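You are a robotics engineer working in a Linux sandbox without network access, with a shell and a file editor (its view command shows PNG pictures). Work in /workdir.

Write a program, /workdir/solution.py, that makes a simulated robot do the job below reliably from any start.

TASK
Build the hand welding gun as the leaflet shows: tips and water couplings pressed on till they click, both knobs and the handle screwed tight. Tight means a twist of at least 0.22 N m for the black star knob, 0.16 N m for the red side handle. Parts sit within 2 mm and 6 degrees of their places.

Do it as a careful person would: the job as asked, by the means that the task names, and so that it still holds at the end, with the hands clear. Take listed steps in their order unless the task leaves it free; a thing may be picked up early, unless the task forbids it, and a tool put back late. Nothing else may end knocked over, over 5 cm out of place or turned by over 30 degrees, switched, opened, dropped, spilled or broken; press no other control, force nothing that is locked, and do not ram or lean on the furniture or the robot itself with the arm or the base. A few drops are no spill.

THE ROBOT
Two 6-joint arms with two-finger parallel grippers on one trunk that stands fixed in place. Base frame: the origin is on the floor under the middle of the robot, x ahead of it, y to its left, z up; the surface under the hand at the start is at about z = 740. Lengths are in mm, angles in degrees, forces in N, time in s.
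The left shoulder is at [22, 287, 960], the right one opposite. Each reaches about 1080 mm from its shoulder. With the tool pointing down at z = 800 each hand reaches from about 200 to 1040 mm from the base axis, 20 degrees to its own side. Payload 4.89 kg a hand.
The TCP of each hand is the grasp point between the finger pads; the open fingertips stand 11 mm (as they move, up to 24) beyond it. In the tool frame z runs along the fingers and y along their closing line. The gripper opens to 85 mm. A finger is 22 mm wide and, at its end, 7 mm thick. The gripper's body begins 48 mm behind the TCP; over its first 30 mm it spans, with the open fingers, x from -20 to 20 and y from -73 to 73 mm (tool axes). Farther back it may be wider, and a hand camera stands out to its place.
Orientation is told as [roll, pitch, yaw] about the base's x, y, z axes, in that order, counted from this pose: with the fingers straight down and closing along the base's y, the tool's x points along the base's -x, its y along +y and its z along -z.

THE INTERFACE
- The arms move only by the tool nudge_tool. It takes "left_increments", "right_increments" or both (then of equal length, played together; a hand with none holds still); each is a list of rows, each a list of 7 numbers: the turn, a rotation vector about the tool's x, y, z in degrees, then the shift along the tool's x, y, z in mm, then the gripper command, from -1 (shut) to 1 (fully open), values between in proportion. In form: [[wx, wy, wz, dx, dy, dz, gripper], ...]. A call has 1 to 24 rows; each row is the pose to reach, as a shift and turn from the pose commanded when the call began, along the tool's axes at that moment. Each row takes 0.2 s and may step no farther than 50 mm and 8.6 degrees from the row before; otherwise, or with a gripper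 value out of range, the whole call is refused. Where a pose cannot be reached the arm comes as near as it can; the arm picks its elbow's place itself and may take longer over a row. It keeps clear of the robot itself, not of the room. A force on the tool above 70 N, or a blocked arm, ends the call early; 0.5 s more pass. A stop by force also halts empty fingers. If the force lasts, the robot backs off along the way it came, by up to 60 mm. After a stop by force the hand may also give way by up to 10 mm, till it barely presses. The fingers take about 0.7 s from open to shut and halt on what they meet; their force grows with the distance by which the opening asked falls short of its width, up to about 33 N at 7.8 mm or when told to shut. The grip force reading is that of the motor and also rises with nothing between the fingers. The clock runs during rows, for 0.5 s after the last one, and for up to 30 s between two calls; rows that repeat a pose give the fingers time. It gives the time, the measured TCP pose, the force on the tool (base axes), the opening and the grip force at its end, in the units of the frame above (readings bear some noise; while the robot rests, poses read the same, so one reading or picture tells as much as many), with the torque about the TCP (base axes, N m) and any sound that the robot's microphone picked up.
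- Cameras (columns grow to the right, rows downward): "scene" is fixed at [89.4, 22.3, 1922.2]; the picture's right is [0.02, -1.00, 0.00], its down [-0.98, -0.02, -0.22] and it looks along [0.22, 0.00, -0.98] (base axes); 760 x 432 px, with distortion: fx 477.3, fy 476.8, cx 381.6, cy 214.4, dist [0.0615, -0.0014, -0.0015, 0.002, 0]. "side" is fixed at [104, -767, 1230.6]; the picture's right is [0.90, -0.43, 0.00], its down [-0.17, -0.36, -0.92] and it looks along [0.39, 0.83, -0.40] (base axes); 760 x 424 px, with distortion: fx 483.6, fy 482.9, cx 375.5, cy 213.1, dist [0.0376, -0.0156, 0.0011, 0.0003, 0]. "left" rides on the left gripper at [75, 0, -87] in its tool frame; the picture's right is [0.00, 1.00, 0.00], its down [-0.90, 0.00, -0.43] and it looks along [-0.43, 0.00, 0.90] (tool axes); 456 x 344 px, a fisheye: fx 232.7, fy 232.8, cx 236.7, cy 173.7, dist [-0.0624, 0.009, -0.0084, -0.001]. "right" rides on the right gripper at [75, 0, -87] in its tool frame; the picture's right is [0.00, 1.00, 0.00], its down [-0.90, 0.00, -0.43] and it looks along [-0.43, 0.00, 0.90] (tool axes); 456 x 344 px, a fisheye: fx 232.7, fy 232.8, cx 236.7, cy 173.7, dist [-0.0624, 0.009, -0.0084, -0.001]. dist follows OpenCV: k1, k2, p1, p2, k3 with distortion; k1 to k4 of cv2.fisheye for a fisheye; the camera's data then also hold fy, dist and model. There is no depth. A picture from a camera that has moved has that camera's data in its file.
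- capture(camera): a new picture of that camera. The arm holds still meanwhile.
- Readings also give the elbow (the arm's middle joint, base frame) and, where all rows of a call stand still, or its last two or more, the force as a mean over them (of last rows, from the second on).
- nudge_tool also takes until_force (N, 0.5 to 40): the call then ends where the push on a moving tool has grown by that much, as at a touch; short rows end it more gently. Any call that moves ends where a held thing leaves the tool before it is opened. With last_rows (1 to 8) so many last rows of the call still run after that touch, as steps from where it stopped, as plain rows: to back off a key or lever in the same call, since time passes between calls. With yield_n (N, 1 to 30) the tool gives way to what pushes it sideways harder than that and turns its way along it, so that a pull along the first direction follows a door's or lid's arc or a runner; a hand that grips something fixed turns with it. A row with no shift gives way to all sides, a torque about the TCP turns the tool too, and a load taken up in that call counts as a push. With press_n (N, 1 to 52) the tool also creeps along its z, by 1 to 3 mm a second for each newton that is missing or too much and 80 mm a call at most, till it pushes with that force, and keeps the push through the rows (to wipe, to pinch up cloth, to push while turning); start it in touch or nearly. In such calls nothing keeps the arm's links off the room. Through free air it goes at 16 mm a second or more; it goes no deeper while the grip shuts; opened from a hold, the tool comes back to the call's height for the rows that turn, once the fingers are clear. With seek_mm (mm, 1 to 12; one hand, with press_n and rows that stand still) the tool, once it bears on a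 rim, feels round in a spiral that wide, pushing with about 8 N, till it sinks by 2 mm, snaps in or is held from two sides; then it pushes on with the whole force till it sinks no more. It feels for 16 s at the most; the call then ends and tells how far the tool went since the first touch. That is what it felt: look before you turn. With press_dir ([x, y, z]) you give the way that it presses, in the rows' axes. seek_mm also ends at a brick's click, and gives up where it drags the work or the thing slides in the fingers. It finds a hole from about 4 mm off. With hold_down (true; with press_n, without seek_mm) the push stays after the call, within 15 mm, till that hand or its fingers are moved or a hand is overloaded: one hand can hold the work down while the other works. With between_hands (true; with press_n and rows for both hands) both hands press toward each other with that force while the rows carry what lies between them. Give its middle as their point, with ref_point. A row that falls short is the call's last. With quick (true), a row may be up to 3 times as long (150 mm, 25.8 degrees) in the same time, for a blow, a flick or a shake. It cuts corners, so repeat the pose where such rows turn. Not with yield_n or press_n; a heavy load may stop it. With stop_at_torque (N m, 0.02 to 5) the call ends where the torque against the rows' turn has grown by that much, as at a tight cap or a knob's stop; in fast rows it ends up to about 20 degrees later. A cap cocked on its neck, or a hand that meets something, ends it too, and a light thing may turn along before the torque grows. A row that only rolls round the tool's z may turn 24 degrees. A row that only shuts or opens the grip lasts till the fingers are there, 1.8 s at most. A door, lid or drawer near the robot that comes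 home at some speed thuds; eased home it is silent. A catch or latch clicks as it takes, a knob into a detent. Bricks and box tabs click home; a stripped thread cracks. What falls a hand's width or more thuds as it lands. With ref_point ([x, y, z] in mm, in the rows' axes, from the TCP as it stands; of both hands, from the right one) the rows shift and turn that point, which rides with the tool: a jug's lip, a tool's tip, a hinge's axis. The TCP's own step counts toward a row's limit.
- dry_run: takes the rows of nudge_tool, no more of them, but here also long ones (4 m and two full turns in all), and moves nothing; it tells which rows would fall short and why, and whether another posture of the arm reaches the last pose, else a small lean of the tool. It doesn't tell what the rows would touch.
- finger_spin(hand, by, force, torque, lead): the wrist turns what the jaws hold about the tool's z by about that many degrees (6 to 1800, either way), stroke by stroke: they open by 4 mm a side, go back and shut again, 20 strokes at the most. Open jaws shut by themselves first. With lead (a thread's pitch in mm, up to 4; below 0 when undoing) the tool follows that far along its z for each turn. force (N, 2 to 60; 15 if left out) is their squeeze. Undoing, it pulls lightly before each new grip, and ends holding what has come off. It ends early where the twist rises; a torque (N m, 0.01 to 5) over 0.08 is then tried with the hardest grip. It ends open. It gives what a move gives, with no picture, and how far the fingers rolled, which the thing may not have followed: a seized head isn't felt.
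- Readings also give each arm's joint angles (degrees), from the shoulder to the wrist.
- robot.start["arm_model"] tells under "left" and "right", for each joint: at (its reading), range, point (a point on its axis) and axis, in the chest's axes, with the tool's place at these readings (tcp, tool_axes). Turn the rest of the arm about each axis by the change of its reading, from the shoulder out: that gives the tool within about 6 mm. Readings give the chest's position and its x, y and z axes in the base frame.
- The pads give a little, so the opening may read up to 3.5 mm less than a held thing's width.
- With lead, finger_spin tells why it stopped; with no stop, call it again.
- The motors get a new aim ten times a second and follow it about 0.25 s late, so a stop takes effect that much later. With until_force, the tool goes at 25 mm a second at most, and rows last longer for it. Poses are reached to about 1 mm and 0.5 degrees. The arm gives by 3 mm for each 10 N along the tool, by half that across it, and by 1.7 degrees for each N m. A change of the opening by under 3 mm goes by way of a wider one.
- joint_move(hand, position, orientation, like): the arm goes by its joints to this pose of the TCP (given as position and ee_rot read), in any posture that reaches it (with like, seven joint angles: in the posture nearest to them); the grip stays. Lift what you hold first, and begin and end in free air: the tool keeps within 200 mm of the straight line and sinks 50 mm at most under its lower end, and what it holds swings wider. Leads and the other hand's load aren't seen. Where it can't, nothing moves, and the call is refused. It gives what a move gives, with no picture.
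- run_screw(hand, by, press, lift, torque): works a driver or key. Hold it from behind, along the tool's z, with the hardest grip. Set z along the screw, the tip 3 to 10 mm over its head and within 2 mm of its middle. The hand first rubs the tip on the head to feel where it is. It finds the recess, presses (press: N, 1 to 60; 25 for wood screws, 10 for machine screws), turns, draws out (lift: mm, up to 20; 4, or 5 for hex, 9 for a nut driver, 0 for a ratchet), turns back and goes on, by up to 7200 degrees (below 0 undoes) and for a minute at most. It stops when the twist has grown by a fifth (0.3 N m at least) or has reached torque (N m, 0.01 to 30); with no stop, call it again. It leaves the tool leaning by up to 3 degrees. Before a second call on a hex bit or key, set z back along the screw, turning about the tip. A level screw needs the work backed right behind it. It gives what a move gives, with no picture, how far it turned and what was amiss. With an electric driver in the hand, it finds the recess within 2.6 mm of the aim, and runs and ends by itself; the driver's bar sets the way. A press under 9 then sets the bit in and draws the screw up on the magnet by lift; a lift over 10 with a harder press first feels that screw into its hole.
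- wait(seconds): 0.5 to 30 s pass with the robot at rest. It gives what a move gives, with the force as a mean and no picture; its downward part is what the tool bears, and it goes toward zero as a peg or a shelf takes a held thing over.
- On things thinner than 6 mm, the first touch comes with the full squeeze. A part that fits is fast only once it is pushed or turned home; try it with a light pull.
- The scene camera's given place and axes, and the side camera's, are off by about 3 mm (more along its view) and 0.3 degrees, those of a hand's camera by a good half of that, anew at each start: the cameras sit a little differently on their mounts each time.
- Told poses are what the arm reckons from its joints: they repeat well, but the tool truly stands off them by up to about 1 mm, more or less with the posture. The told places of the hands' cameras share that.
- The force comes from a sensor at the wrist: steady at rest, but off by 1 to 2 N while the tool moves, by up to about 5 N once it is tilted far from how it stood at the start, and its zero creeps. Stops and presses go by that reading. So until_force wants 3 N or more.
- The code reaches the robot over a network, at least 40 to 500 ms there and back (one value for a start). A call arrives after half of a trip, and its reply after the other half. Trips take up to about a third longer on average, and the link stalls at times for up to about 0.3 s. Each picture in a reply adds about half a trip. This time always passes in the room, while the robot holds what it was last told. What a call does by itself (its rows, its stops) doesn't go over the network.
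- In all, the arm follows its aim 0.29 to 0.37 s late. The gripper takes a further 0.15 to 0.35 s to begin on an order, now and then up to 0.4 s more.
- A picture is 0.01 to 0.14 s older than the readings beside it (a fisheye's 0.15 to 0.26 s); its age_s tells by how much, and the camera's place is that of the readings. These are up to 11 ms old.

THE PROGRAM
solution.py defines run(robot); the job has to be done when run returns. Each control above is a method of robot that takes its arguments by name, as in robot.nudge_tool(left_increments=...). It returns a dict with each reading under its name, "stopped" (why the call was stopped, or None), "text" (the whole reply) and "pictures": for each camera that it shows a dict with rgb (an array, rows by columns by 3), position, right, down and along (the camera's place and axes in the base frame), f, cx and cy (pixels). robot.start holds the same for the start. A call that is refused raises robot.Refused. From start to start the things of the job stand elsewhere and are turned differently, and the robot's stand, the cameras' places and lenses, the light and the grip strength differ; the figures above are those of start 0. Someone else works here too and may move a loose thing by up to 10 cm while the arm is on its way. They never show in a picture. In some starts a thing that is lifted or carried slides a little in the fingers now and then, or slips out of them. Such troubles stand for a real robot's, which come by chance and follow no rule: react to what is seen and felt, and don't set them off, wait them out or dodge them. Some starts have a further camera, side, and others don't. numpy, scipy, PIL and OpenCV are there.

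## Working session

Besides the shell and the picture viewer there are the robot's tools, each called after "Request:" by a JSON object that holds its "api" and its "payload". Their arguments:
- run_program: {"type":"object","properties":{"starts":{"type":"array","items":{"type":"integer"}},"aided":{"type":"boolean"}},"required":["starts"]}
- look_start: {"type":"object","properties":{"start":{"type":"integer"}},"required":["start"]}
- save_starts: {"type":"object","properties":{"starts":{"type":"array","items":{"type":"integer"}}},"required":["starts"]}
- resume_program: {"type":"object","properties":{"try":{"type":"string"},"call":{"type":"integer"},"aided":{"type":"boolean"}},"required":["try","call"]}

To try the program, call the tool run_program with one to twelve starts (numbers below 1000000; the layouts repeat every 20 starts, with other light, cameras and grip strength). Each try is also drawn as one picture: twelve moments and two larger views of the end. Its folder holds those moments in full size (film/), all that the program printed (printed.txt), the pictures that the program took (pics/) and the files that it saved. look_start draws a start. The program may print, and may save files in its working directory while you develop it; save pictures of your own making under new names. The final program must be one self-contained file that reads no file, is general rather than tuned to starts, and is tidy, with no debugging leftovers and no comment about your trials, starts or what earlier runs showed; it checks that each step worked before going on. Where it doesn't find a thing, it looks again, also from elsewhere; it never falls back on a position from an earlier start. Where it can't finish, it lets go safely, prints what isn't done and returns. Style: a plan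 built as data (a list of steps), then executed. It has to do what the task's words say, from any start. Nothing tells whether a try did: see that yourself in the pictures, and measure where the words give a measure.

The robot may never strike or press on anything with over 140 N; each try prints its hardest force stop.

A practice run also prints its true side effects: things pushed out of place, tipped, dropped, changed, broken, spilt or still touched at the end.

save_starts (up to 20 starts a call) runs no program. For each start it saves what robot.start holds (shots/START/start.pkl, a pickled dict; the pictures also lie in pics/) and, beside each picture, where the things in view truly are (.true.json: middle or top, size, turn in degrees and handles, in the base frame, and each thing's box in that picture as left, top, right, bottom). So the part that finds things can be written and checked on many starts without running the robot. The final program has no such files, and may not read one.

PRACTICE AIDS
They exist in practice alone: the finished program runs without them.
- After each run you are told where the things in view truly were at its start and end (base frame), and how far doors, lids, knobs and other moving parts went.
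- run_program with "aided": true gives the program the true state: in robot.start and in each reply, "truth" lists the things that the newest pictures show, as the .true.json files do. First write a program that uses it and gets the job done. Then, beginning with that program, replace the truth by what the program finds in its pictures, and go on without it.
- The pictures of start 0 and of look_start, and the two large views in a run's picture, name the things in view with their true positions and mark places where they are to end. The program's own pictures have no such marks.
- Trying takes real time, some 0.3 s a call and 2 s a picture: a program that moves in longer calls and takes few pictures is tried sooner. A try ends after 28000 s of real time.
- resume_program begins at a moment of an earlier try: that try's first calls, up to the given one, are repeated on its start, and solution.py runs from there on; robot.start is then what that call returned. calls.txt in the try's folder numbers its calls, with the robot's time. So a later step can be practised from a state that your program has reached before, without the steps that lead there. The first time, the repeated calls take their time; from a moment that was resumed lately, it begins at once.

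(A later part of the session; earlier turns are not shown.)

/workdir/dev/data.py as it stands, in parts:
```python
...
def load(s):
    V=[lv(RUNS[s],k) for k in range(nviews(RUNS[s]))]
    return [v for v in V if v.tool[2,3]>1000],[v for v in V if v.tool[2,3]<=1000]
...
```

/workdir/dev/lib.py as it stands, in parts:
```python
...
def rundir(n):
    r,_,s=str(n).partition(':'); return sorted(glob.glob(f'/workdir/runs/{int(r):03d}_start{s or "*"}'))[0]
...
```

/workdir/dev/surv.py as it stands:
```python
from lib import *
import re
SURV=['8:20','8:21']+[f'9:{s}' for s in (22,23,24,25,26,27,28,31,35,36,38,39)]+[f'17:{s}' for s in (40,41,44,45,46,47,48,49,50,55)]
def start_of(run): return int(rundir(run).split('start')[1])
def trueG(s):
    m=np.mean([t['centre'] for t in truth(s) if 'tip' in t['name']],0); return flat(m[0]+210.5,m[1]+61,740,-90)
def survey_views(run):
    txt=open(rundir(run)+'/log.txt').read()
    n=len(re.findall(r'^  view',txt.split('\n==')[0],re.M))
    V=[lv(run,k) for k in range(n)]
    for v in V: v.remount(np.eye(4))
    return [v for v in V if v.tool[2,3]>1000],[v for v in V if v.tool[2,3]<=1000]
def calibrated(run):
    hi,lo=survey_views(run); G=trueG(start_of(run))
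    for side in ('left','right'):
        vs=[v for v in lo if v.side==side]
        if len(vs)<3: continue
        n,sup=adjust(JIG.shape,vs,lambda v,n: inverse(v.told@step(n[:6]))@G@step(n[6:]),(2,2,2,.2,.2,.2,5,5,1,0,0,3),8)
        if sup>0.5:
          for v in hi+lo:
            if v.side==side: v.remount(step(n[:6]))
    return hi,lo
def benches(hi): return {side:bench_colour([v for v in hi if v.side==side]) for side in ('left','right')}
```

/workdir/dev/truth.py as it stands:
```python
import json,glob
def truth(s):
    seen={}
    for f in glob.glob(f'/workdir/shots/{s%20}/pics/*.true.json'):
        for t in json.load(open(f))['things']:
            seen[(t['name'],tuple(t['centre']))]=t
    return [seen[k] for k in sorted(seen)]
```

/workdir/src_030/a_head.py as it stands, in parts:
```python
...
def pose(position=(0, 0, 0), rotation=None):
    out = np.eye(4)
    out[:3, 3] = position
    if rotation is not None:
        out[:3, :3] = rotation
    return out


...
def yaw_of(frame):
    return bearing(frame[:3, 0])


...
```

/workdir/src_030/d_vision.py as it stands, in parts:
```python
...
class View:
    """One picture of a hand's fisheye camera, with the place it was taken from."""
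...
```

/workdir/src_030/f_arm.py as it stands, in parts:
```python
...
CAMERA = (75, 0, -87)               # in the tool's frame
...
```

Request:
{"api": "run_program", "payload": {"starts": [136,137,138,139,140,141,142,143,144,145,146,147]}}

```text
start 136: the program ran to its end; ended at 1424 s after 529 calls; force stops 0; side effects: none; picture: runs/031_start136/film.png
truly, at the start (base frame, mm): flanged bush middle [489.0, -270.0, 750.0], turned 28.0 degrees; short copper arm middle [448.0, 611.0, 748.0], turned -118.0 degrees; long copper arm middle [312.0, 566.0, 760.0], turned -89.0 degrees; air cylinder middle [287.0, 350.0, 759.0], turned -180.0 degrees; clevis pin middle [694.0, -47.0, 758.0], turned 165.0 degrees; clevis pin middle [522.0, 67.0, 758.0], turned -40.0 degrees; copper shunt middle [636.0, 512.0, 747.0], turned -87.0 degrees; steel collar middle [259.0, -84.0, 746.0], turned -59.0 degrees; steel collar middle [224.0, 146.0, 746.0], turned -79.0 degrees; nylon spacer middle [324.0, 232.0, 753.0], turned -39.0 degrees; nylon spacer middle [573.0, 160.0, 753.0], turned 145.0 degrees; nylon spacer middle [565.0, 60.0, 753.0], turned -151.0 degrees; yellow side plate middle [482.0, -176.0, 758.0], turned 89.0 degrees; copper gun tip middle [285.0, 181.0, 756.0], turned -90.0 degrees; copper gun tip middle [285.0, 137.0, 756.0], turned -90.0 degrees; black star knob middle [468.0, 84.0, 751.0], turned -85.0 degrees
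truly, at the end (base frame, mm): flanged bush middle [495.0, 220.0, 786.0], turned 73.0 degrees; short copper arm middle [394.0, 180.0, 790.0], turned -90.0 degrees; long copper arm middle [490.0, 202.0, 802.0], turned -90.0 degrees; air cylinder middle [430.0, 303.0, 805.0], turned -90.0 degrees; clevis pin middle [365.0, 303.0, 804.0], turned 90.0 degrees; clevis pin middle [495.0, 303.0, 804.0], turned -25.0 degrees; copper shunt middle [466.0, 161.0, 805.0], turned -90.0 degrees; steel collar middle [495.0, 179.0, 818.0], turned -14.0 degrees; steel collar middle [438.0, 179.0, 818.0], turned -64.0 degrees; nylon spacer middle [385.0, 205.0, 811.0], turned -38.0 degrees; nylon spacer middle [385.0, 255.0, 811.0], turned 160.0 degrees; nylon spacer middle [495.0, 220.0, 811.0], turned -151.0 degrees; yellow side plate middle [440.0, 217.0, 842.0], turned -90.0 degrees; copper gun tip middle [414.0, 101.0, 790.0], turned -90.0 degrees; copper gun tip middle [467.0, 101.0, 790.0], turned -90.0 degrees; black star knob middle [495.0, 220.0, 839.0], turned -143.0 degrees
The gun is built.

start 137: the program ran to its end; ended at 1401 s after 521 calls; force stops 0; side effects: none; picture: runs/031_start137/film.png
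truly, at the start (base frame, mm): flanged bush middle [424.0, 115.0, 750.0], turned -73.0 degrees; short copper arm middle [423.0, 634.0, 748.0], turned -88.0 degrees; long copper arm middle [343.0, 605.0, 760.0], turned -85.0 degrees; air cylinder middle [486.0, 627.0, 759.0], turned -179.0 degrees; clevis pin middle [675.0, 30.0, 758.0], turned -117.0 degrees; clevis pin middle [357.0, -64.0, 758.0], turned -143.0 degrees; copper shunt middle [612.0, 608.0, 747.0], turned 135.0 degrees; steel collar middle [338.0, 124.0, 746.0], turned 89.0 degrees; steel collar middle [344.0, -247.0, 746.0], turned -163.0 degrees; nylon spacer middle [366.0, -190.0, 753.0], turned 151.0 degrees; nylon spacer middle [301.0, 294.0, 753.0], turned 134.0 degrees; nylon spacer middle [325.0, -2.0, 753.0], turned -78.0 degrees; yellow side plate middle [518.0, -159.0, 758.0], turned -122.0 degrees; copper gun tip middle [335.0, 231.0, 756.0], turned -90.0 degrees; copper gun tip middle [335.0, 187.0, 756.0], turned -90.0 degrees; black star knob middle [395.0, -134.0, 751.0], turned 10.0 degrees
truly, at the end (base frame, mm): flanged bush middle [545.0, 270.0, 786.0], turned -38.0 degrees; short copper arm middle [444.0, 231.0, 790.0], turned -90.0 degrees; long copper arm middle [540.0, 252.0, 802.0], turned -90.0 degrees; air cylinder middle [480.0, 353.0, 805.0], turned -90.0 degrees; clevis pin middle [415.0, 353.0, 804.0], turned -79.0 degrees; clevis pin middle [545.0, 353.0, 804.0], turned -81.0 degrees; copper shunt middle [517.0, 211.0, 805.0], turned -90.0 degrees; steel collar middle [488.0, 229.0, 818.0], turned 89.0 degrees; steel collar middle [545.0, 229.0, 818.0], turned -120.0 degrees; nylon spacer middle [545.0, 270.0, 811.0], turned -149.0 degrees; nylon spacer middle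 [435.0, 255.0, 811.0], turned 120.0 degrees; nylon spacer middle [435.0, 305.0, 811.0], turned -49.0 degrees; yellow side plate middle [490.0, 267.0, 842.0], turned -90.0 degrees; copper gun tip middle [464.0, 151.0, 790.0], turned -90.0 degrees; copper gun tip middle [516.0, 151.0, 790.0], turned -90.0 degrees; black star knob middle [545.0, 270.0, 839.0], turned -21.0 degrees
The gun is built.

start 138: the program ran to its end; ended at 1298 s after 697 calls; force stops 0; side effects: none; picture: runs/031_start138/film.png
truly, at the start (base frame, mm): flanged bush middle [490.0, -114.0, 750.0], turned 45.0 degrees; short copper arm middle [360.0, 610.0, 748.0], turned -96.0 degrees; long copper arm middle [265.0, 559.0, 760.0], turned -86.0 degrees; air cylinder middle [525.0, 508.0, 759.0], turned 33.0 degrees; clevis pin middle [571.0, 76.0, 758.0], turned 20.0 degrees; clevis pin middle [526.0, 79.0, 758.0], turned 95.0 degrees; copper shunt middle [582.0, 697.0, 747.0], turned 75.0 degrees; steel collar middle [269.0, -110.0, 746.0], turned -80.0 degrees; steel collar middle [402.0, -106.0, 746.0], turned 20.0 degrees; nylon spacer middle [647.0, -62.0, 753.0], turned -121.0 degrees; nylon spacer middle [314.0, -182.0, 753.0], turned -66.0 degrees; nylon spacer middle [257.0, -38.0, 753.0], turned 137.0 degrees; yellow side plate middle [450.0, -246.0, 758.0], turned 153.0 degrees; copper gun tip middle [285.0, 181.0, 756.0], turned -90.0 degrees; copper gun tip middle [285.0, 137.0, 756.0], turned -90.0 degrees; black star knob middle [340.0, 22.0, 751.0], turned -93.0 degrees
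truly, at the end (base frame, mm): flanged bush middle [495.0, 220.0, 786.0], turned 83.0 degrees; short copper arm middle [394.0, 181.0, 790.0], turned -90.0 degrees; long copper arm middle [490.0, 202.0, 802.0], turned -90.0 degrees; air cylinder middle [430.0, 303.0, 805.0], turned -90.0 degrees; clevis pin middle [495.0, 303.0, 804.0], turned 51.0 degrees; clevis pin middle [365.0, 303.0, 804.0], turned 125.0 degrees; copper shunt middle [467.0, 161.0, 805.0], turned -90.0 degrees; steel collar middle [269.0, -110.0, 746.0], turned -80.0 degrees; steel collar middle [495.0, 179.0, 818.0], turned -30.0 degrees; nylon spacer middle [647.0, -62.0, 753.0], turned -121.0 degrees; nylon spacer middle [314.0, -182.0, 753.0], turned -66.0 degrees; nylon spacer middle [257.0, -38.0, 753.0], turned 137.0 degrees; yellow side plate middle [450.0, -246.0, 758.0], turned 153.0 degrees; copper gun tip middle [285.0, 181.0, 756.0], turned -90.0 degrees; copper gun tip middle [285.0, 137.0, 756.0], turned -90.0 degrees; black star knob middle [340.0, 22.0, 751.0], turned -93.0 degrees
Stopped: the steel collar is nowhere to be seen. Not done: collar on the bus bar's stud; spacer on the pivot; spacer on the plain stud; spacer on the threaded stud; side plate on the spacers; knob on the pivot; knob on the threaded stud; tip on the long arm; tip on the short arm; side handle; red coupling; blue coupling

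start 139: the program ran to its end; ended at 1310 s after 516 calls; force stops 0; side effects: none; picture: runs/031_start139/film.png
truly, at the start (base frame, mm): flanged bush middle [688.0, -41.0, 750.0], turned -157.0 degrees; short copper arm middle [375.0, 532.0, 748.0], turned -72.0 degrees; long copper arm middle [267.0, 436.0, 760.0], turned -97.0 degrees; air cylinder middle [466.0, 556.0, 759.0], turned -176.0 degrees; clevis pin middle [616.0, 11.0, 758.0], turned 161.0 degrees; clevis pin middle [573.0, 255.0, 758.0], turned -76.0 degrees; copper shunt middle [641.0, 600.0, 747.0], turned 69.0 degrees; steel collar middle [429.0, 31.0, 746.0], turned -149.0 degrees; steel collar middle [255.0, 195.0, 746.0], turned 112.0 degrees; nylon spacer middle [608.0, -78.0, 753.0], turned -96.0 degrees; nylon spacer middle [594.0, 60.0, 753.0], turned 92.0 degrees; nylon spacer middle [446.0, -169.0, 753.0], turned -172.0 degrees; yellow side plate middle [443.0, -328.0, 758.0], turned -46.0 degrees; copper gun tip middle [285.0, 131.0, 756.0], turned -90.0 degrees; copper gun tip middle [285.0, 87.0, 756.0], turned -90.0 degrees; black star knob middle [318.0, -28.0, 751.0], turned 29.0 degrees
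truly, at the end (base frame, mm): flanged bush middle [495.0, 170.0, 786.0], turned -138.0 degrees; short copper arm middle [394.0, 130.0, 790.0], turned -90.0 degrees; long copper arm middle [490.0, 152.0, 802.0], turned -90.0 degrees; air cylinder middle [430.0, 253.0, 805.0], turned -90.0 degrees; clevis pin middle [495.0, 253.0, 804.0], turned 175.0 degrees; clevis pin middle [365.0, 253.0, 804.0], turned -77.0 degrees; copper shunt middle [466.0, 111.0, 805.0], turned -90.0 degrees; steel collar middle [438.0, 129.0, 818.0], turned 113.0 degrees; nylon spacer middle [385.0, 155.0, 811.0], turned -79.0 degrees; nylon spacer middle [495.0, 170.0, 811.0], turned 106.0 degrees; nylon spacer middle [385.0, 205.0, 811.0], turned -142.0 degrees; yellow side plate middle [440.0, 167.0, 842.0], turned -90.0 degrees; copper gun tip middle [414.0, 51.0, 790.0], turned -90.0 degrees; copper gun tip middle [467.0, 51.0, 790.0], turned -89.0 degrees; black star knob middle [385.0, 155.0, 839.0], turned -2.0 degrees; black star knob middle [495.0, 170.0, 839.0], turned -144.0 degrees
The gun is built.

start 140: the program ran to its end; ended at 1263 s after 531 calls; force stops 0; side effects: none; picture: runs/031_start140/film.png
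truly, at the start (base frame, mm): flanged bush middle [261.0, 3.0, 750.0], turned -161.0 degrees; short copper arm middle [434.0, 513.0, 748.0], turned -99.0 degrees; long copper arm middle [287.0, 561.0, 760.0], turned -75.0 degrees; air cylinder middle [460.0, 681.0, 759.0], turned -79.0 degrees; clevis pin middle [482.0, 31.0, 758.0], turned -167.0 degrees; clevis pin middle [599.0, 198.0, 758.0], turned -19.0 degrees; copper shunt middle [621.0, 544.0, 747.0], turned -136.0 degrees; steel collar middle [326.0, -276.0, 746.0], turned 78.0 degrees; steel collar middle [453.0, -7.0, 746.0], turned -77.0 degrees; nylon spacer middle [275.0, 330.0, 753.0], turned 104.0 degrees; nylon spacer middle [382.0, -113.0, 753.0], turned -148.0 degrees; nylon spacer middle [324.0, -66.0, 753.0], turned 175.0 degrees; yellow side plate middle [451.0, -250.0, 758.0], turned 17.0 degrees; copper gun tip middle [285.0, 132.0, 756.0], turned -90.0 degrees; copper gun tip middle [284.0, 88.0, 756.0], turned -90.0 degrees; black star knob middle [307.0, -220.0, 751.0], turned -140.0 degrees
truly, at the end (base frame, mm): flanged bush middle [495.0, 170.0, 786.0], turned -116.0 degrees; short copper arm middle [393.0, 130.0, 790.0], turned -90.0 degrees; long copper arm middle [490.0, 153.0, 802.0], turned -90.0 degrees; air cylinder middle [430.0, 254.0, 805.0], turned -90.0 degrees; clevis pin middle [495.0, 254.0, 804.0], turned -121.0 degrees; clevis pin middle [365.0, 253.0, 804.0], turned -20.0 degrees; copper shunt middle [467.0, 111.0, 805.0], turned -90.0 degrees; steel collar middle [495.0, 129.0, 818.0], turned 109.0 degrees; nylon spacer middle [385.0, 155.0, 811.0], turned 74.0 degrees; nylon spacer middle [495.0, 170.0, 811.0], turned -118.0 degrees; nylon spacer middle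 [385.0, 205.0, 811.0], turned -154.0 degrees; yellow side plate middle [440.0, 167.0, 842.0], turned -90.0 degrees; copper gun tip middle [467.0, 52.0, 790.0], turned 90.0 degrees; copper gun tip middle [413.0, 51.0, 790.0], turned 90.0 degrees; black star knob middle [495.0, 170.0, 839.0], turned -144.0 degrees; black star knob middle [385.0, 155.0, 839.0], turned -1.0 degrees
The gun is built.

start 141: the program ran to its end; ended at 1197 s after 504 calls; force stops 0; side effects: none; picture: runs/031_start141/film.png
truly, at the start (base frame, mm): flanged bush middle [613.0, -225.0, 750.0], turned 6.0 degrees; short copper arm middle [407.0, 554.0, 748.0], turned -93.0 degrees; long copper arm middle [318.0, 504.0, 760.0], turned -88.0 degrees; air cylinder middle [523.0, 736.0, 759.0], turned 8.0 degrees; clevis pin middle [537.0, -232.0, 758.0], turned -117.0 degrees; clevis pin middle [331.0, 285.0, 758.0], turned 55.0 degrees; copper shunt middle [772.0, 648.0, 747.0], turned 110.0 degrees; steel collar middle [637.0, 192.0, 746.0], turned 36.0 degrees; steel collar middle [371.0, -203.0, 746.0], turned -149.0 degrees; nylon spacer middle [336.0, -275.0, 753.0], turned 123.0 degrees; nylon spacer middle [371.0, 233.0, 753.0], turned 64.0 degrees; nylon spacer middle [339.0, -10.0, 753.0], turned 55.0 degrees; yellow side plate middle [476.0, -88.0, 758.0], turned -73.0 degrees; copper gun tip middle [335.0, 181.0, 756.0], turned -90.0 degrees; copper gun tip middle [335.0, 137.0, 756.0], turned -90.0 degrees; black star knob middle [530.0, 103.0, 752.0], turned 122.0 degrees
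truly, at the end (base frame, mm): flanged bush middle [545.0, 220.0, 786.0], turned 52.0 degrees; short copper arm middle [444.0, 180.0, 790.0], turned -90.0 degrees; long copper arm middle [540.0, 202.0, 802.0], turned -90.0 degrees; air cylinder middle [480.0, 303.0, 805.0], turned -90.0 degrees; clevis pin middle [415.0, 303.0, 804.0], turned -73.0 degrees; clevis pin middle [545.0, 303.0, 804.0], turned 56.0 degrees; copper shunt middle [516.0, 161.0, 805.0], turned -90.0 degrees; steel collar middle [488.0, 179.0, 818.0], turned 67.0 degrees; steel collar middle [545.0, 179.0, 818.0], turned -119.0 degrees; nylon spacer middle [545.0, 220.0, 811.0], turned 168.0 degrees; nylon spacer middle [435.0, 205.0, 811.0], turned 64.0 degrees; nylon spacer middle [435.0, 255.0, 811.0], turned 85.0 degrees; yellow side plate middle [490.0, 217.0, 842.0], turned -90.0 degrees; copper gun tip middle [464.0, 101.0, 790.0], turned -90.0 degrees; copper gun tip middle [517.0, 101.0, 790.0], turned -90.0 degrees; black star knob middle [435.0, 205.0, 839.0], turned 63.0 degrees
The gun is built.

start 142: the program ran to its end; ended at 1234 s after 498 calls; force stops 0; side effects: none; picture: runs/031_start142/film.png
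truly, at the start (base frame, mm): flanged bush middle [420.0, -229.0, 750.0], turned -44.0 degrees; short copper arm middle [481.0, 480.0, 748.0], turned -84.0 degrees; long copper arm middle [362.0, 518.0, 760.0], turned -91.0 degrees; air cylinder middle [545.0, 338.0, 759.0], turned -84.0 degrees; clevis pin middle [671.0, -50.0, 758.0], turned 83.0 degrees; clevis pin middle [321.0, 218.0, 758.0], turned -107.0 degrees; copper shunt middle [572.0, 480.0, 747.0], turned 86.0 degrees; steel collar middle [583.0, -171.0, 746.0], turned -95.0 degrees; steel collar middle [292.0, -1.0, 746.0], turned -80.0 degrees; nylon spacer middle [603.0, -29.0, 753.0], turned -6.0 degrees; nylon spacer middle [532.0, -25.0, 753.0], turned 72.0 degrees; nylon spacer middle [310.0, -67.0, 753.0], turned 78.0 degrees; yellow side plate middle [580.0, -288.0, 758.0], turned -51.0 degrees; copper gun tip middle [335.0, 82.0, 756.0], turned -90.0 degrees; copper gun tip middle [334.0, 38.0, 756.0], turned -90.0 degrees; black star knob middle [353.0, -239.0, 751.0], turned -84.0 degrees
truly, at the end (base frame, mm): flanged bush middle [545.0, 120.0, 786.0], turned 1.0 degrees; short copper arm middle [444.0, 80.0, 790.0], turned -90.0 degrees; long copper arm middle [540.0, 102.0, 802.0], turned -90.0 degrees; air cylinder middle [480.0, 203.0, 805.0], turned -90.0 degrees; clevis pin middle [415.0, 203.0, 804.0], turned 99.0 degrees; clevis pin middle [545.0, 203.0, 804.0], turned -106.0 degrees; copper shunt middle [517.0, 61.0, 805.0], turned -90.0 degrees; steel collar middle [488.0, 79.0, 818.0], turned -80.0 degrees; steel collar middle [545.0, 79.0, 818.0], turned -50.0 degrees; nylon spacer middle [545.0, 120.0, 811.0], turned 10.0 degrees; nylon spacer middle [435.0, 155.0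, 811.0], turned 106.0 degrees; yellow side plate middle [490.0, 117.0, 842.0], turned -90.0 degrees; copper gun tip middle [464.0, 1.0, 790.0], turned -90.0 degrees; copper gun tip middle [517.0, 1.0, 790.0], turned -90.0 degrees; black star knob middle [435.0, 105.0, 839.0], turned -64.0 degrees; black star knob middle [545.0, 120.0, 839.0], turned 158.0 degrees
The gun is built.

start 143: the program ran to its end; ended at 1342 s after 510 calls; force stops 0; side effects: none; picture: runs/031_start143/film.png
truly, at the start (base frame, mm): flanged bush middle [573.0, -235.0, 750.0], turned 27.0 degrees; short copper arm middle [431.0, 537.0, 748.0], turned -92.0 degrees; long copper arm middle [343.0, 628.0, 760.0], turned -106.0 degrees; air cylinder middle [626.0, 420.0, 759.0], turned 179.0 degrees; clevis pin middle [662.0, 90.0, 758.0], turned 88.0 degrees; clevis pin middle [300.0, 331.0, 758.0], turned 158.0 degrees; copper shunt middle [762.0, 577.0, 747.0], turned 75.0 degrees; steel collar middle [466.0, 63.0, 746.0], turned -140.0 degrees; steel collar middle [515.0, 79.0, 746.0], turned 138.0 degrees; nylon spacer middle [654.0, 306.0, 753.0], turned 147.0 degrees; nylon spacer middle [442.0, -197.0, 753.0], turned 98.0 degrees; nylon spacer middle [319.0, -237.0, 753.0], turned 151.0 degrees; yellow side plate middle [506.0, -89.0, 758.0], turned -117.0 degrees; copper gun tip middle [335.0, 181.0, 756.0], turned -90.0 degrees; copper gun tip middle [335.0, 137.0, 756.0], turned -90.0 degrees; black star knob middle [299.0, -56.0, 751.0], turned -108.0 degrees
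truly, at the end (base frame, mm): flanged bush middle [545.0, 220.0, 786.0], turned 71.0 degrees; short copper arm middle [444.0, 180.0, 790.0], turned -90.0 degrees; long copper arm middle [540.0, 202.0, 802.0], turned -90.0 degrees; air cylinder middle [480.0, 303.0, 805.0], turned -90.0 degrees; clevis pin middle [415.0, 303.0, 804.0], turned 101.0 degrees; clevis pin middle [545.0, 303.0, 804.0], turned 113.0 degrees; copper shunt middle [517.0, 160.0, 805.0], turned -90.0 degrees; steel collar middle [545.0, 178.0, 818.0], turned -124.0 degrees; steel collar middle [488.0, 179.0, 818.0], turned 154.0 degrees; nylon spacer middle [435.0, 205.0, 811.0], turned 133.0 degrees; nylon spacer middle [545.0, 220.0, 811.0], turned 142.0 degrees; nylon spacer middle [435.0, 255.0, 811.0], turned -164.0 degrees; yellow side plate middle [490.0, 217.0, 842.0], turned -90.0 degrees; copper gun tip middle [464.0, 101.0, 790.0], turned -90.0 degrees; copper gun tip middle [517.0, 101.0, 790.0], turned -90.0 degrees; black star knob middle [435.0, 205.0, 839.0], turned -123.0 degrees
The gun is built.

start 144: the program ran to its end; ended at 1311 s after 518 calls; force stops 0; side effects: none; picture: runs/031_start144/film.png
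truly, at the start (base frame, mm): flanged bush middle [565.0, 60.0, 750.0], turned 36.0 degrees; short copper arm middle [360.0, 482.0, 748.0], turned -88.0 degrees; long copper arm middle [288.0, 410.0, 760.0], turned -84.0 degrees; air cylinder middle [596.0, 580.0, 759.0], turned 13.0 degrees; clevis pin middle [343.0, -35.0, 758.0], turned -173.0 degrees; clevis pin middle [297.0, 13.0, 758.0], turned -78.0 degrees; copper shunt middle [472.0, 436.0, 747.0], turned -126.0 degrees; steel collar middle [621.0, -87.0, 746.0], turned 144.0 degrees; steel collar middle [323.0, -163.0, 746.0], turned 101.0 degrees; nylon spacer middle [356.0, -119.0, 753.0], turned 24.0 degrees; nylon spacer middle [542.0, 8.0, 753.0], turned -110.0 degrees; nylon spacer middle [620.0, 33.0, 753.0], turned -68.0 degrees; yellow side plate middle [553.0, -240.0, 758.0], turned 84.0 degrees; copper gun tip middle [285.0, 131.0, 756.0], turned -90.0 degrees; copper gun tip middle [285.0, 87.0, 756.0], turned -90.0 degrees; black star knob middle [277.0, -269.0, 751.0], turned -133.0 degrees
truly, at the end (base frame, mm): flanged bush middle [495.0, 170.0, 786.0], turned 67.0 degrees; short copper arm middle [394.0, 130.0, 790.0], turned -90.0 degrees; long copper arm middle [490.0, 152.0, 802.0], turned -90.0 degrees; air cylinder middle [430.0, 253.0, 805.0], turned -90.0 degrees; clevis pin middle [365.0, 253.0, 804.0], turned -127.0 degrees; clevis pin middle [496.0, 253.0, 804.0], turned -34.0 degrees; copper shunt middle [466.0, 111.0, 805.0], turned -90.0 degrees; steel collar middle [495.0, 129.0, 818.0], turned 160.0 degrees; steel collar middle [438.0, 129.0, 818.0], turned 131.0 degrees; nylon spacer middle [385.0, 205.0, 811.0], turned 55.0 degrees; nylon spacer middle [385.0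, 155.0, 811.0], turned -95.0 degrees; nylon spacer middle [495.0, 170.0, 811.0], turned -53.0 degrees; yellow side plate middle [440.0, 167.0, 842.0], turned -90.0 degrees; copper gun tip middle [414.0, 51.0, 790.0], turned -90.0 degrees; copper gun tip middle [466.0, 51.0, 790.0], turned -90.0 degrees; black star knob middle [385.0, 155.0, 839.0], turned -122.0 degrees
The gun is built.

start 145: the program ran to its end; ended at 1757 s after 629 calls; force stops 0; side effects: none; picture: runs/031_start145/film.png
truly, at the start (base frame, mm): flanged bush middle [587.0, -405.0, 750.0], turned 42.0 degrees; short copper arm middle [524.0, 424.0, 748.0], turned -68.0 degrees; long copper arm middle [383.0, 353.0, 760.0], turned -85.0 degrees; air cylinder middle [630.0, 366.0, 759.0], turned 171.0 degrees; clevis pin middle [459.0, -104.0, 758.0], turned 8.0 degrees; clevis pin middle [504.0, -89.0, 758.0], turned -166.0 degrees; copper shunt middle [771.0, 508.0, 747.0], turned -47.0 degrees; steel collar middle [483.0, -425.0, 746.0], turned -53.0 degrees; steel collar middle [382.0, -85.0, 746.0], turned 56.0 degrees; nylon spacer middle [424.0, -368.0, 753.0], turned 51.0 degrees; nylon spacer middle [740.0, -230.0, 753.0], turned 127.0 degrees; nylon spacer middle [665.0, -4.0, 753.0], turned 13.0 degrees; yellow side plate middle [535.0, -297.0, 758.0], turned -86.0 degrees; copper gun tip middle [385.0, 32.0, 756.0], turned -90.0 degrees; copper gun tip middle [385.0, -12.0, 756.0], turned -90.0 degrees; black star knob middle [392.0, -173.0, 751.0], turned 38.0 degrees
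truly, at the end (base frame, mm): flanged bush middle [595.0, 70.0, 786.0], turned 88.0 degrees; short copper arm middle [494.0, 30.0, 790.0], turned -90.0 degrees; long copper arm middle [590.0, 52.0, 802.0], turned -90.0 degrees; air cylinder middle [530.0, 154.0, 805.0], turned -90.0 degrees; clevis pin middle [595.0, 153.0, 804.0], turned -141.0 degrees; clevis pin middle [465.0, 153.0, 804.0], turned 89.0 degrees; copper shunt middle [567.0, 11.0, 805.0], turned -90.0 degrees; steel collar middle [538.0, 29.0, 818.0], turned -7.0 degrees; steel collar middle [595.0, 30.0, 818.0], turned 86.0 degrees; nylon spacer middle [595.0, 70.0, 811.0], turned 95.0 degrees; nylon spacer middle [485.0, 105.0, 811.0], turned 157.0 degrees; nylon spacer middle [485.0, 55.0, 811.0], turned 29.0 degrees; yellow side plate middle [540.0, 68.0, 842.0], turned -90.0 degrees; copper gun tip middle [514.0, -49.0, 790.0], turned -90.0 degrees; copper gun tip middle [567.0, -49.0, 790.0], turned -90.0 degrees; black star knob middle [485.0, 55.0, 839.0], turned -4.0 degrees
The gun is built.

start 146: the program ran to its end; ended at 1438 s after 590 calls; force stops 0; side effects: none; picture: runs/031_start146/film.png
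truly, at the start (base frame, mm): flanged bush middle [289.0, -260.0, 750.0], turned 6.0 degrees; short copper arm middle [389.0, 450.0, 748.0], turned -91.0 degrees; long copper arm middle [297.0, 477.0, 760.0], turned -86.0 degrees; air cylinder middle [478.0, 474.0, 759.0], turned 151.0 degrees; clevis pin middle [360.0, -217.0, 758.0], turned 143.0 degrees; clevis pin middle [582.0, -88.0, 758.0], turned 52.0 degrees; copper shunt middle [654.0, 447.0, 747.0], turned -167.0 degrees; steel collar middle [442.0, -73.0, 746.0], turned -15.0 degrees; steel collar middle [313.0, 232.0, 746.0], turned 122.0 degrees; nylon spacer middle [641.0, -132.0, 753.0], turned -163.0 degrees; nylon spacer middle [493.0, -77.0, 753.0], turned 31.0 degrees; nylon spacer middle [310.0, -199.0, 753.0], turned 11.0 degrees; yellow side plate middle [475.0, -273.0, 758.0], turned -90.0 degrees; copper gun tip middle [285.0, 31.0, 756.0], turned -90.0 degrees; copper gun tip middle [285.0, -13.0, 756.0], turned -90.0 degrees; black star knob middle [443.0, -401.0, 751.0], turned -38.0 degrees
truly, at the end (base frame, mm): flanged bush middle [495.0, 70.0, 786.0], turned 36.0 degrees; short copper arm middle [393.0, 30.0, 790.0], turned -90.0 degrees; long copper arm middle [490.0, 52.0, 802.0], turned -90.0 degrees; air cylinder middle [429.0, 153.0, 805.0], turned -90.0 degrees; clevis pin middle [494.0, 153.0, 804.0], turned 179.0 degrees; clevis pin middle [365.0, 153.0, 804.0], turned 10.0 degrees; copper shunt middle [467.0, 11.0, 805.0], turned -90.0 degrees; steel collar middle [438.0, 29.0, 818.0], turned 0.0 degrees; steel collar middle [495.0, 29.0, 818.0], turned 62.0 degrees; nylon spacer middle [385.0, 105.0, 811.0], turned -148.0 degrees; nylon spacer middle [385.0,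 55.0, 811.0], turned -13.0 degrees; nylon spacer middle [495.0, 70.0, 811.0], turned 42.0 degrees; yellow side plate middle [440.0, 67.0, 842.0], turned -90.0 degrees; copper gun tip middle [414.0, -49.0, 790.0], turned -90.0 degrees; copper gun tip middle [467.0, -49.0, 790.0], turned -90.0 degrees; black star knob middle [385.0, 55.0, 839.0], turned -60.0 degrees
The gun is built.

start 147: the program ran to its end; ended at 1423 s after 614 calls; force stops 0; side effects: none; picture: runs/031_start147/film.png
truly, at the start (base frame, mm): flanged bush middle [335.0, -81.0, 750.0], turned -65.0 degrees; short copper arm middle [418.0, 564.0, 748.0], turned -91.0 degrees; long copper arm middle [333.0, 464.0, 760.0], turned -91.0 degrees; air cylinder middle [472.0, 541.0, 759.0], turned -180.0 degrees; clevis pin middle [622.0, 128.0, 758.0], turned -15.0 degrees; clevis pin middle [686.0, 188.0, 758.0], turned 121.0 degrees; copper shunt middle [618.0, 473.0, 747.0], turned -134.0 degrees; steel collar middle [307.0, 263.0, 746.0], turned 43.0 degrees; steel collar middle [386.0, -272.0, 746.0], turned 127.0 degrees; nylon spacer middle [359.0, -27.0, 753.0], turned 58.0 degrees; nylon spacer middle [643.0, 87.0, 753.0], turned -42.0 degrees; nylon spacer middle [353.0, 78.0, 753.0], turned 37.0 degrees; yellow side plate middle [710.0, -153.0, 758.0], turned 124.0 degrees; copper gun tip middle [335.0, 181.0, 756.0], turned -90.0 degrees; copper gun tip middle [335.0, 137.0, 756.0], turned -90.0 degrees; black star knob middle [457.0, -178.0, 751.0], turned -25.0 degrees
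truly, at the end (base frame, mm): flanged bush middle [545.0, 220.0, 786.0], turned -19.0 degrees; short copper arm middle [444.0, 180.0, 790.0], turned -90.0 degrees; long copper arm middle [540.0, 202.0, 802.0], turned -90.0 degrees; air cylinder middle [480.0, 303.0, 805.0], turned -90.0 degrees; clevis pin middle [415.0, 303.0, 804.0], turned 1.0 degrees; clevis pin middle [546.0, 303.0, 804.0], turned 136.0 degrees; copper shunt middle [517.0, 161.0, 805.0], turned -90.0 degrees; steel collar middle [545.0, 179.0, 818.0], turned 14.0 degrees; steel collar middle [488.0, 179.0, 818.0], turned 175.0 degrees; nylon spacer middle [435.0, 205.0, 811.0], turned 88.0 degrees; nylon spacer middle [435.0, 255.0, 811.0], turned -27.0 degrees; nylon spacer middle [545.0, 220.0, 811.0], turned 68.0 degrees; yellow side plate middle [490.0, 217.0, 842.0], turned -90.0 degrees; copper gun tip middle [464.0, 101.0, 790.0], turned -90.0 degrees; copper gun tip middle [516.0, 101.0, 790.0], turned -90.0 degrees; black star knob middle [435.0, 205.0, 839.0], turned -3.0 degrees
The gun is built.
```

```bash
cd /workdir/runs/031_start138; ls; ls pics | head -8; ls pics | wc -l; cat pics/$(ls pics | grep json | sed -n 6p); head -20 calls.txt | cut -c1-250; cat ../../dev/debug.py; ls ../031_start138/pics | grep -c png
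```

```text
calls.txt
film
film.png
pics
printed.txt
solution.py
000_left.json
000_left.png
000_right.json
000_right.png
000_scene.json
000_scene.png
000_side.json
000_side.png
534
{"position": [425.6, 750.4, 1127.0], "right": [-0.0009, 1.0, 0.0006], "down": [0.903, 0.0005, 0.4296], "along": [0.4296, 0.001, -0.903], "f": 232.7, "cx": 236.7, "cy": 173.7, "fy": 232.8, "dist": [-0.0624, 0.009, -0.0084, -0.001], "model": "fisheye", "age_s": 0.192}1 5.7 s nudge_tool
2 6.8 s nudge_tool
3 13.1 s nudge_tool
4 13.2 s capture
5 15.7 s nudge_tool
6 15.8 s capture
7 18.6 s nudge_tool
8 18.7 s capture
9 21.9 s nudge_tool
10 22.0 s capture
11 24.6 s nudge_tool
12 24.7 s capture
13 27.3 s nudge_tool
14 27.4 s capture
15 30.6 s nudge_tool
16 30.6 s capture
17 33.3 s nudge_tool
18 33.4 s capture
19 36.0 s nudge_tool
20 36.1 s capture


# ---- development only
import pickle as _pk, os as _os
_LOG = open('log.txt', 'w')
np.set_printoptions(precision=2, suppress=True, linewidth=200)
def log(*a):
    print(*[round(float(x),2) if isinstance(x,(float,np.floating)) else x for x in a], file=_LOG, flush=True)
_N = [0]
_take0 = Arm._take
def _take1(self, reply):
    r = _take0(self, reply)
    _N[0] += 1
    self.force, self.torque = np.array(reply[self.side+'_ft_force'],float), np.array(reply[self.side+'_wrist_torque'],float)
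    extra = [l for l in self.text.split('\n') if not l.startswith(('time_s', 'left_', 'right_', 'chest', 'left joints', 'right joints'))]
    log(f"  #{getattr(self.robot,'_n',0)} t={reply.get('time_s')} {self.side[0]} p={self.position} r={reply[self.side+'_ee_rot']} F={self.force} T={self.torque} w={self.opening} g={reply[self.side+'_gripper_force']}", *extra)
    return r
Arm._take = _take1
_look0 = Arm.look
_V = [0]
def _look1(self):
    v = _look0(self)
    _os.makedirs('views', exist_ok=True)
    d = dict(v.__dict__); d['rgb'] = v.rgb.astype(np.uint8); d.pop('clear'); d['side'] = self.side
    d = {k: x for k, x in d.items() if not k.startswith('_')}
    _pk.dump(d, open(f'views/{_V[0]:03d}.pkl', 'wb'))
    log(f'  view {_V[0]}'); v.number = _V[0]
    _V[0] += 1
    return v
Arm.look = _look1
def six(about, guess, frame):
    change = inverse(about) @ frame @ inverse(guess) @ about
    return np.r_[change[:3, 3], turn_of(change)]
267
```

View /workdir/runs/031_start138/film.png

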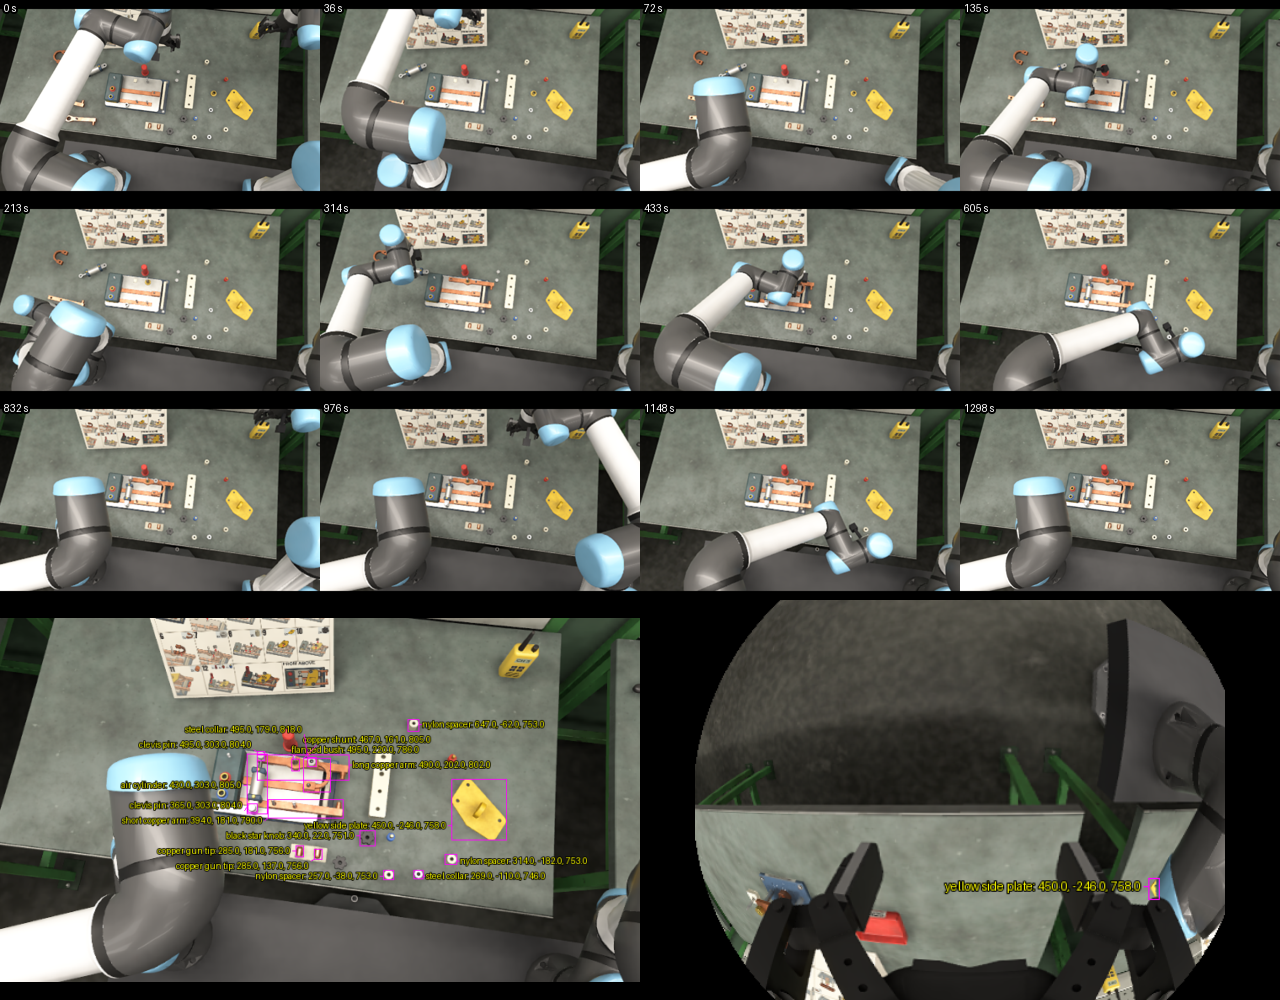

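```bash
cd /workdir/dev; cat > pv.py <<'EOF'
from lib import *
import json,os
from PIL import Image
CAMAX=np.array([[0,1,0],[-0.903,0,-0.4296],[-0.4296,0,0.903]]).T
def pviews(run):
    d=rundir(run)+'/pics'; out=[]
    for f in sorted(glob.glob(d+'/*.json')):
        n,side=os.path.basename(f)[:-5].split('_')
        if side not in('left','right') or n=='000': continue
        c=json.load(open(f)); c['rgb']=np.array(Image.open(f[:-5]+'.png').convert('RGB'))
        ax=Rotation.from_matrix(np.array([c['right'],c['down'],c['along']]).T).as_matrix()
        R=ax@Rotation.from_matrix(CAMAX).as_matrix().T
        tool=pose(np.array(c['position'])-R@np.array(CAMERA,float),R)
        v=View(c,side,tool,85.,np.eye(4)); v.number=int(n); out.append(v)
    return out
EOF
cat > t71.py <<'EOF'
from pv import *
V=pviews('031:138'); print(len(V))
for i,v in enumerate(V[:75]): print(i,v.number,v.side[0],v.tool[:3,3].round(),round(yaw_of(v.tool@np.diag([-1,1,-1,1.]))),end=' | ')
EOF
python3 t71.py; cat t25.py
```

```text
263
0 6 l [ 330.  750. 1040.] 0 | 1 8 l [ 501.  751. 1040.] 0 | 2 11 l [ 671.  750. 1040.] 0 | 3 13 l [ 671.  501. 1041.] 0 | 4 16 l [ 500.  501. 1040.] 0 | 5 18 l [ 331.  500. 1040.] 0 | 6 21 l [ 330.  250. 1040.] 0 | 7 23 l [ 501.  251. 1041.] 0 | 8 26 l [ 671.  251. 1040.] 0 | 9 33 r [ 329.   -1. 1040.] 0 | 10 35 r [ 500.   -0. 1040.] 0 | 11 38 r [ 670.   -1. 1040.] 0 | 12 41 r [ 668. -251. 1040.] 0 | 13 43 r [ 499. -251. 1040.] 0 | 14 46 r [ 329. -250. 1040.] 0 | 15 48 r [ 328. -500. 1039.] 0 | 16 51 r [ 499. -501. 1039.] 0 | 17 53 r [ 668. -501. 1040.] 0 | 18 57 r [452. 274. 891.] 0 | 19 60 r [445. 283. 891.] 80 | 20 62 r [445. 306. 891.] 120 | 21 66 r [520. 225. 891.] -40 | 22 68 r [440. 324. 891.] -80 | 23 74 l [453. 275. 891.] 0 | 24 76 l [446. 284. 891.] 80 |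 25 79 l [446. 307. 891.] 120 | 26 83 l [521. 227. 890.] -40 | 27 85 l [441. 325. 891.] -80 | 28 87 l [416. 182. 890.] -120 | 29 92 l [ 488. -114.  822.] -120 | 30 98 l [ 491. -112.  773.] -120 | 31 101 l [ 491. -112.  798.] -120 | 32 103 l [497. 222. 883.] -90 | 33 109 l [496. 222. 864.] -90 | 34 117 l [270. 563. 819.] 94 | 35 122 l [271. 549. 770.] 94 | 36 126 l [271. 549. 795.] 94 | 37 128 l [496. 193. 834.] 90 | 38 136 l [495. 190. 832.] 90 | 39 141 l [495. 193. 875.] 90 | 40 146 l [353. 611. 819.] 84 | 41 151 l [352. 612. 768.] 84 | 42 154 l [353. 612. 793.] 84 | 43 156 l [387. 182. 878.] 90 | 44 162 l [386. 182. 865.] 90 | 45 167 l [530. 505. 823.] 123 | 46 172 l [529. 504. 772.] 123 | 47 175 l [529. 505. 797.] 123 | 48 182 l [505. 458. 911.] -110 | 49 184 l [505. 458. 911.] 0 | 50 186 l [505. 458. 911.] 110 | 51 190 l [525. 498. 822.] 94 | 52 196 l [525. 499. 772.] 94 | 53 199 l [524. 498. 797.] 94 | 54 201 l [425. 305. 825.] 0 | 55 211 l [426. 304. 873.] 0 | 56 215 l [525.  79. 840.] -30 | 57 220 l [525.  80. 790.] -30 | 58 224 l [525.  80. 815.] -30 | 59 226 l [365. 303. 865.] 0 | 60 231 l [365. 304. 891.] 0 | 61 235 l [571.  78. 840.] -30 | 62 241 l [572.  79. 790.] -30 | 63 244 l [572.  79. 815.] -30 | 64 246 l [496. 304. 865.] 0 | 65 251 l [495. 304. 890.] 0 | 66 256 l [579. 685. 808.] 75 | 67 261 l [579. 685. 759.] 75 | 68 264 l [579. 684. 783.] 75 | 69 267 l [468. 176. 847.] -90 | 70 273 l [467. 176. 871.] -90 | 71 277 l [ 401. -107.  819.] -120 | 72 282 l [ 403. -105.  768.] -120 | 73 287 l [ 404. -105.  818.] -90 | 74 293 r [ 402. -106.  911.] -75 | from surv import *
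PARTS=[t.kind for t in PLAN]
NAME={'flanged bush':BUSH,'long copper arm':LONG_ARM,'short copper arm':SHORT_ARM,'air cylinder':CYLINDER,'clevis pin':PIN,'copper shunt':SHUNT,'steel collar':COLLAR,'nylon spacer':SPACER,'yellow side plate':PLATE,'black star knob':KNOB,'copper gun tip':TIP}
def inventory(run):
    hi,lo=calibrated(run); G=trueG(start_of(run)); bench=benches(hi)
    known=[Thing(JIG,G),Thing(BACKDROP,G)]; c=apply(G,[(-700,-295,0),(640,425,0)])[:,:2]
    return hi,known,find(hi,bench,c.min(0),c.max(0),[LEAFLET,RACK,TRAY]+PARTS,known)
def one(run):
    s=start_of(run); t0=time.time(); hi,known,found=inventory(run); G=trueG(s); o=[]
    for t in truth(s):
        f=min([f for f in found if f.kind is NAME[t['name']]],key=lambda f:np.linalg.norm(f.middle[:2]-t['centre'][:2]),default=None)
        d=np.linalg.norm(f.middle[:2]-t['centre'][:2]) if f else 999
        if d>3.5: o.append(f"MISS {t['name']} {d:.0f}")
        elif f.kind in (LONG_ARM,SHORT_ARM,SHUNT) and abs(wrap(yaw_of(f.frame)-t['yaw']))>5: o.append(f"YAW {t['name']}")
    print(run,f'{time.time()-t0:.0f}s',len(found),'leaf',*[f'{(inverse(G)@k.frame)[:2,3].round()} {yaw_of(k.frame):.0f} {k.merit:.2f}' for k in found if k.kind is LEAFLET],o,[f'{f.kind.name[:7]} {f.merit:.2f}' for f in sorted(found,key=lambda f:f.merit)[:3]],[(f.kind.name,round(f.frame[2,2],1)) for f in found if f.frame[2,2]<.9 and f.kind is not TIP],flush=True)
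    return s,[(t.kind.name,t.frame) for t in known+found]
if __name__=='__main__':
    import multiprocessing as mp
    with mp.Pool(2) as p: W=dict(p.map(one,sys.argv[1:] or SURV,1))
    if not sys.argv[1:]: pickle.dump(W,open('worlds.pkl','wb'))
```

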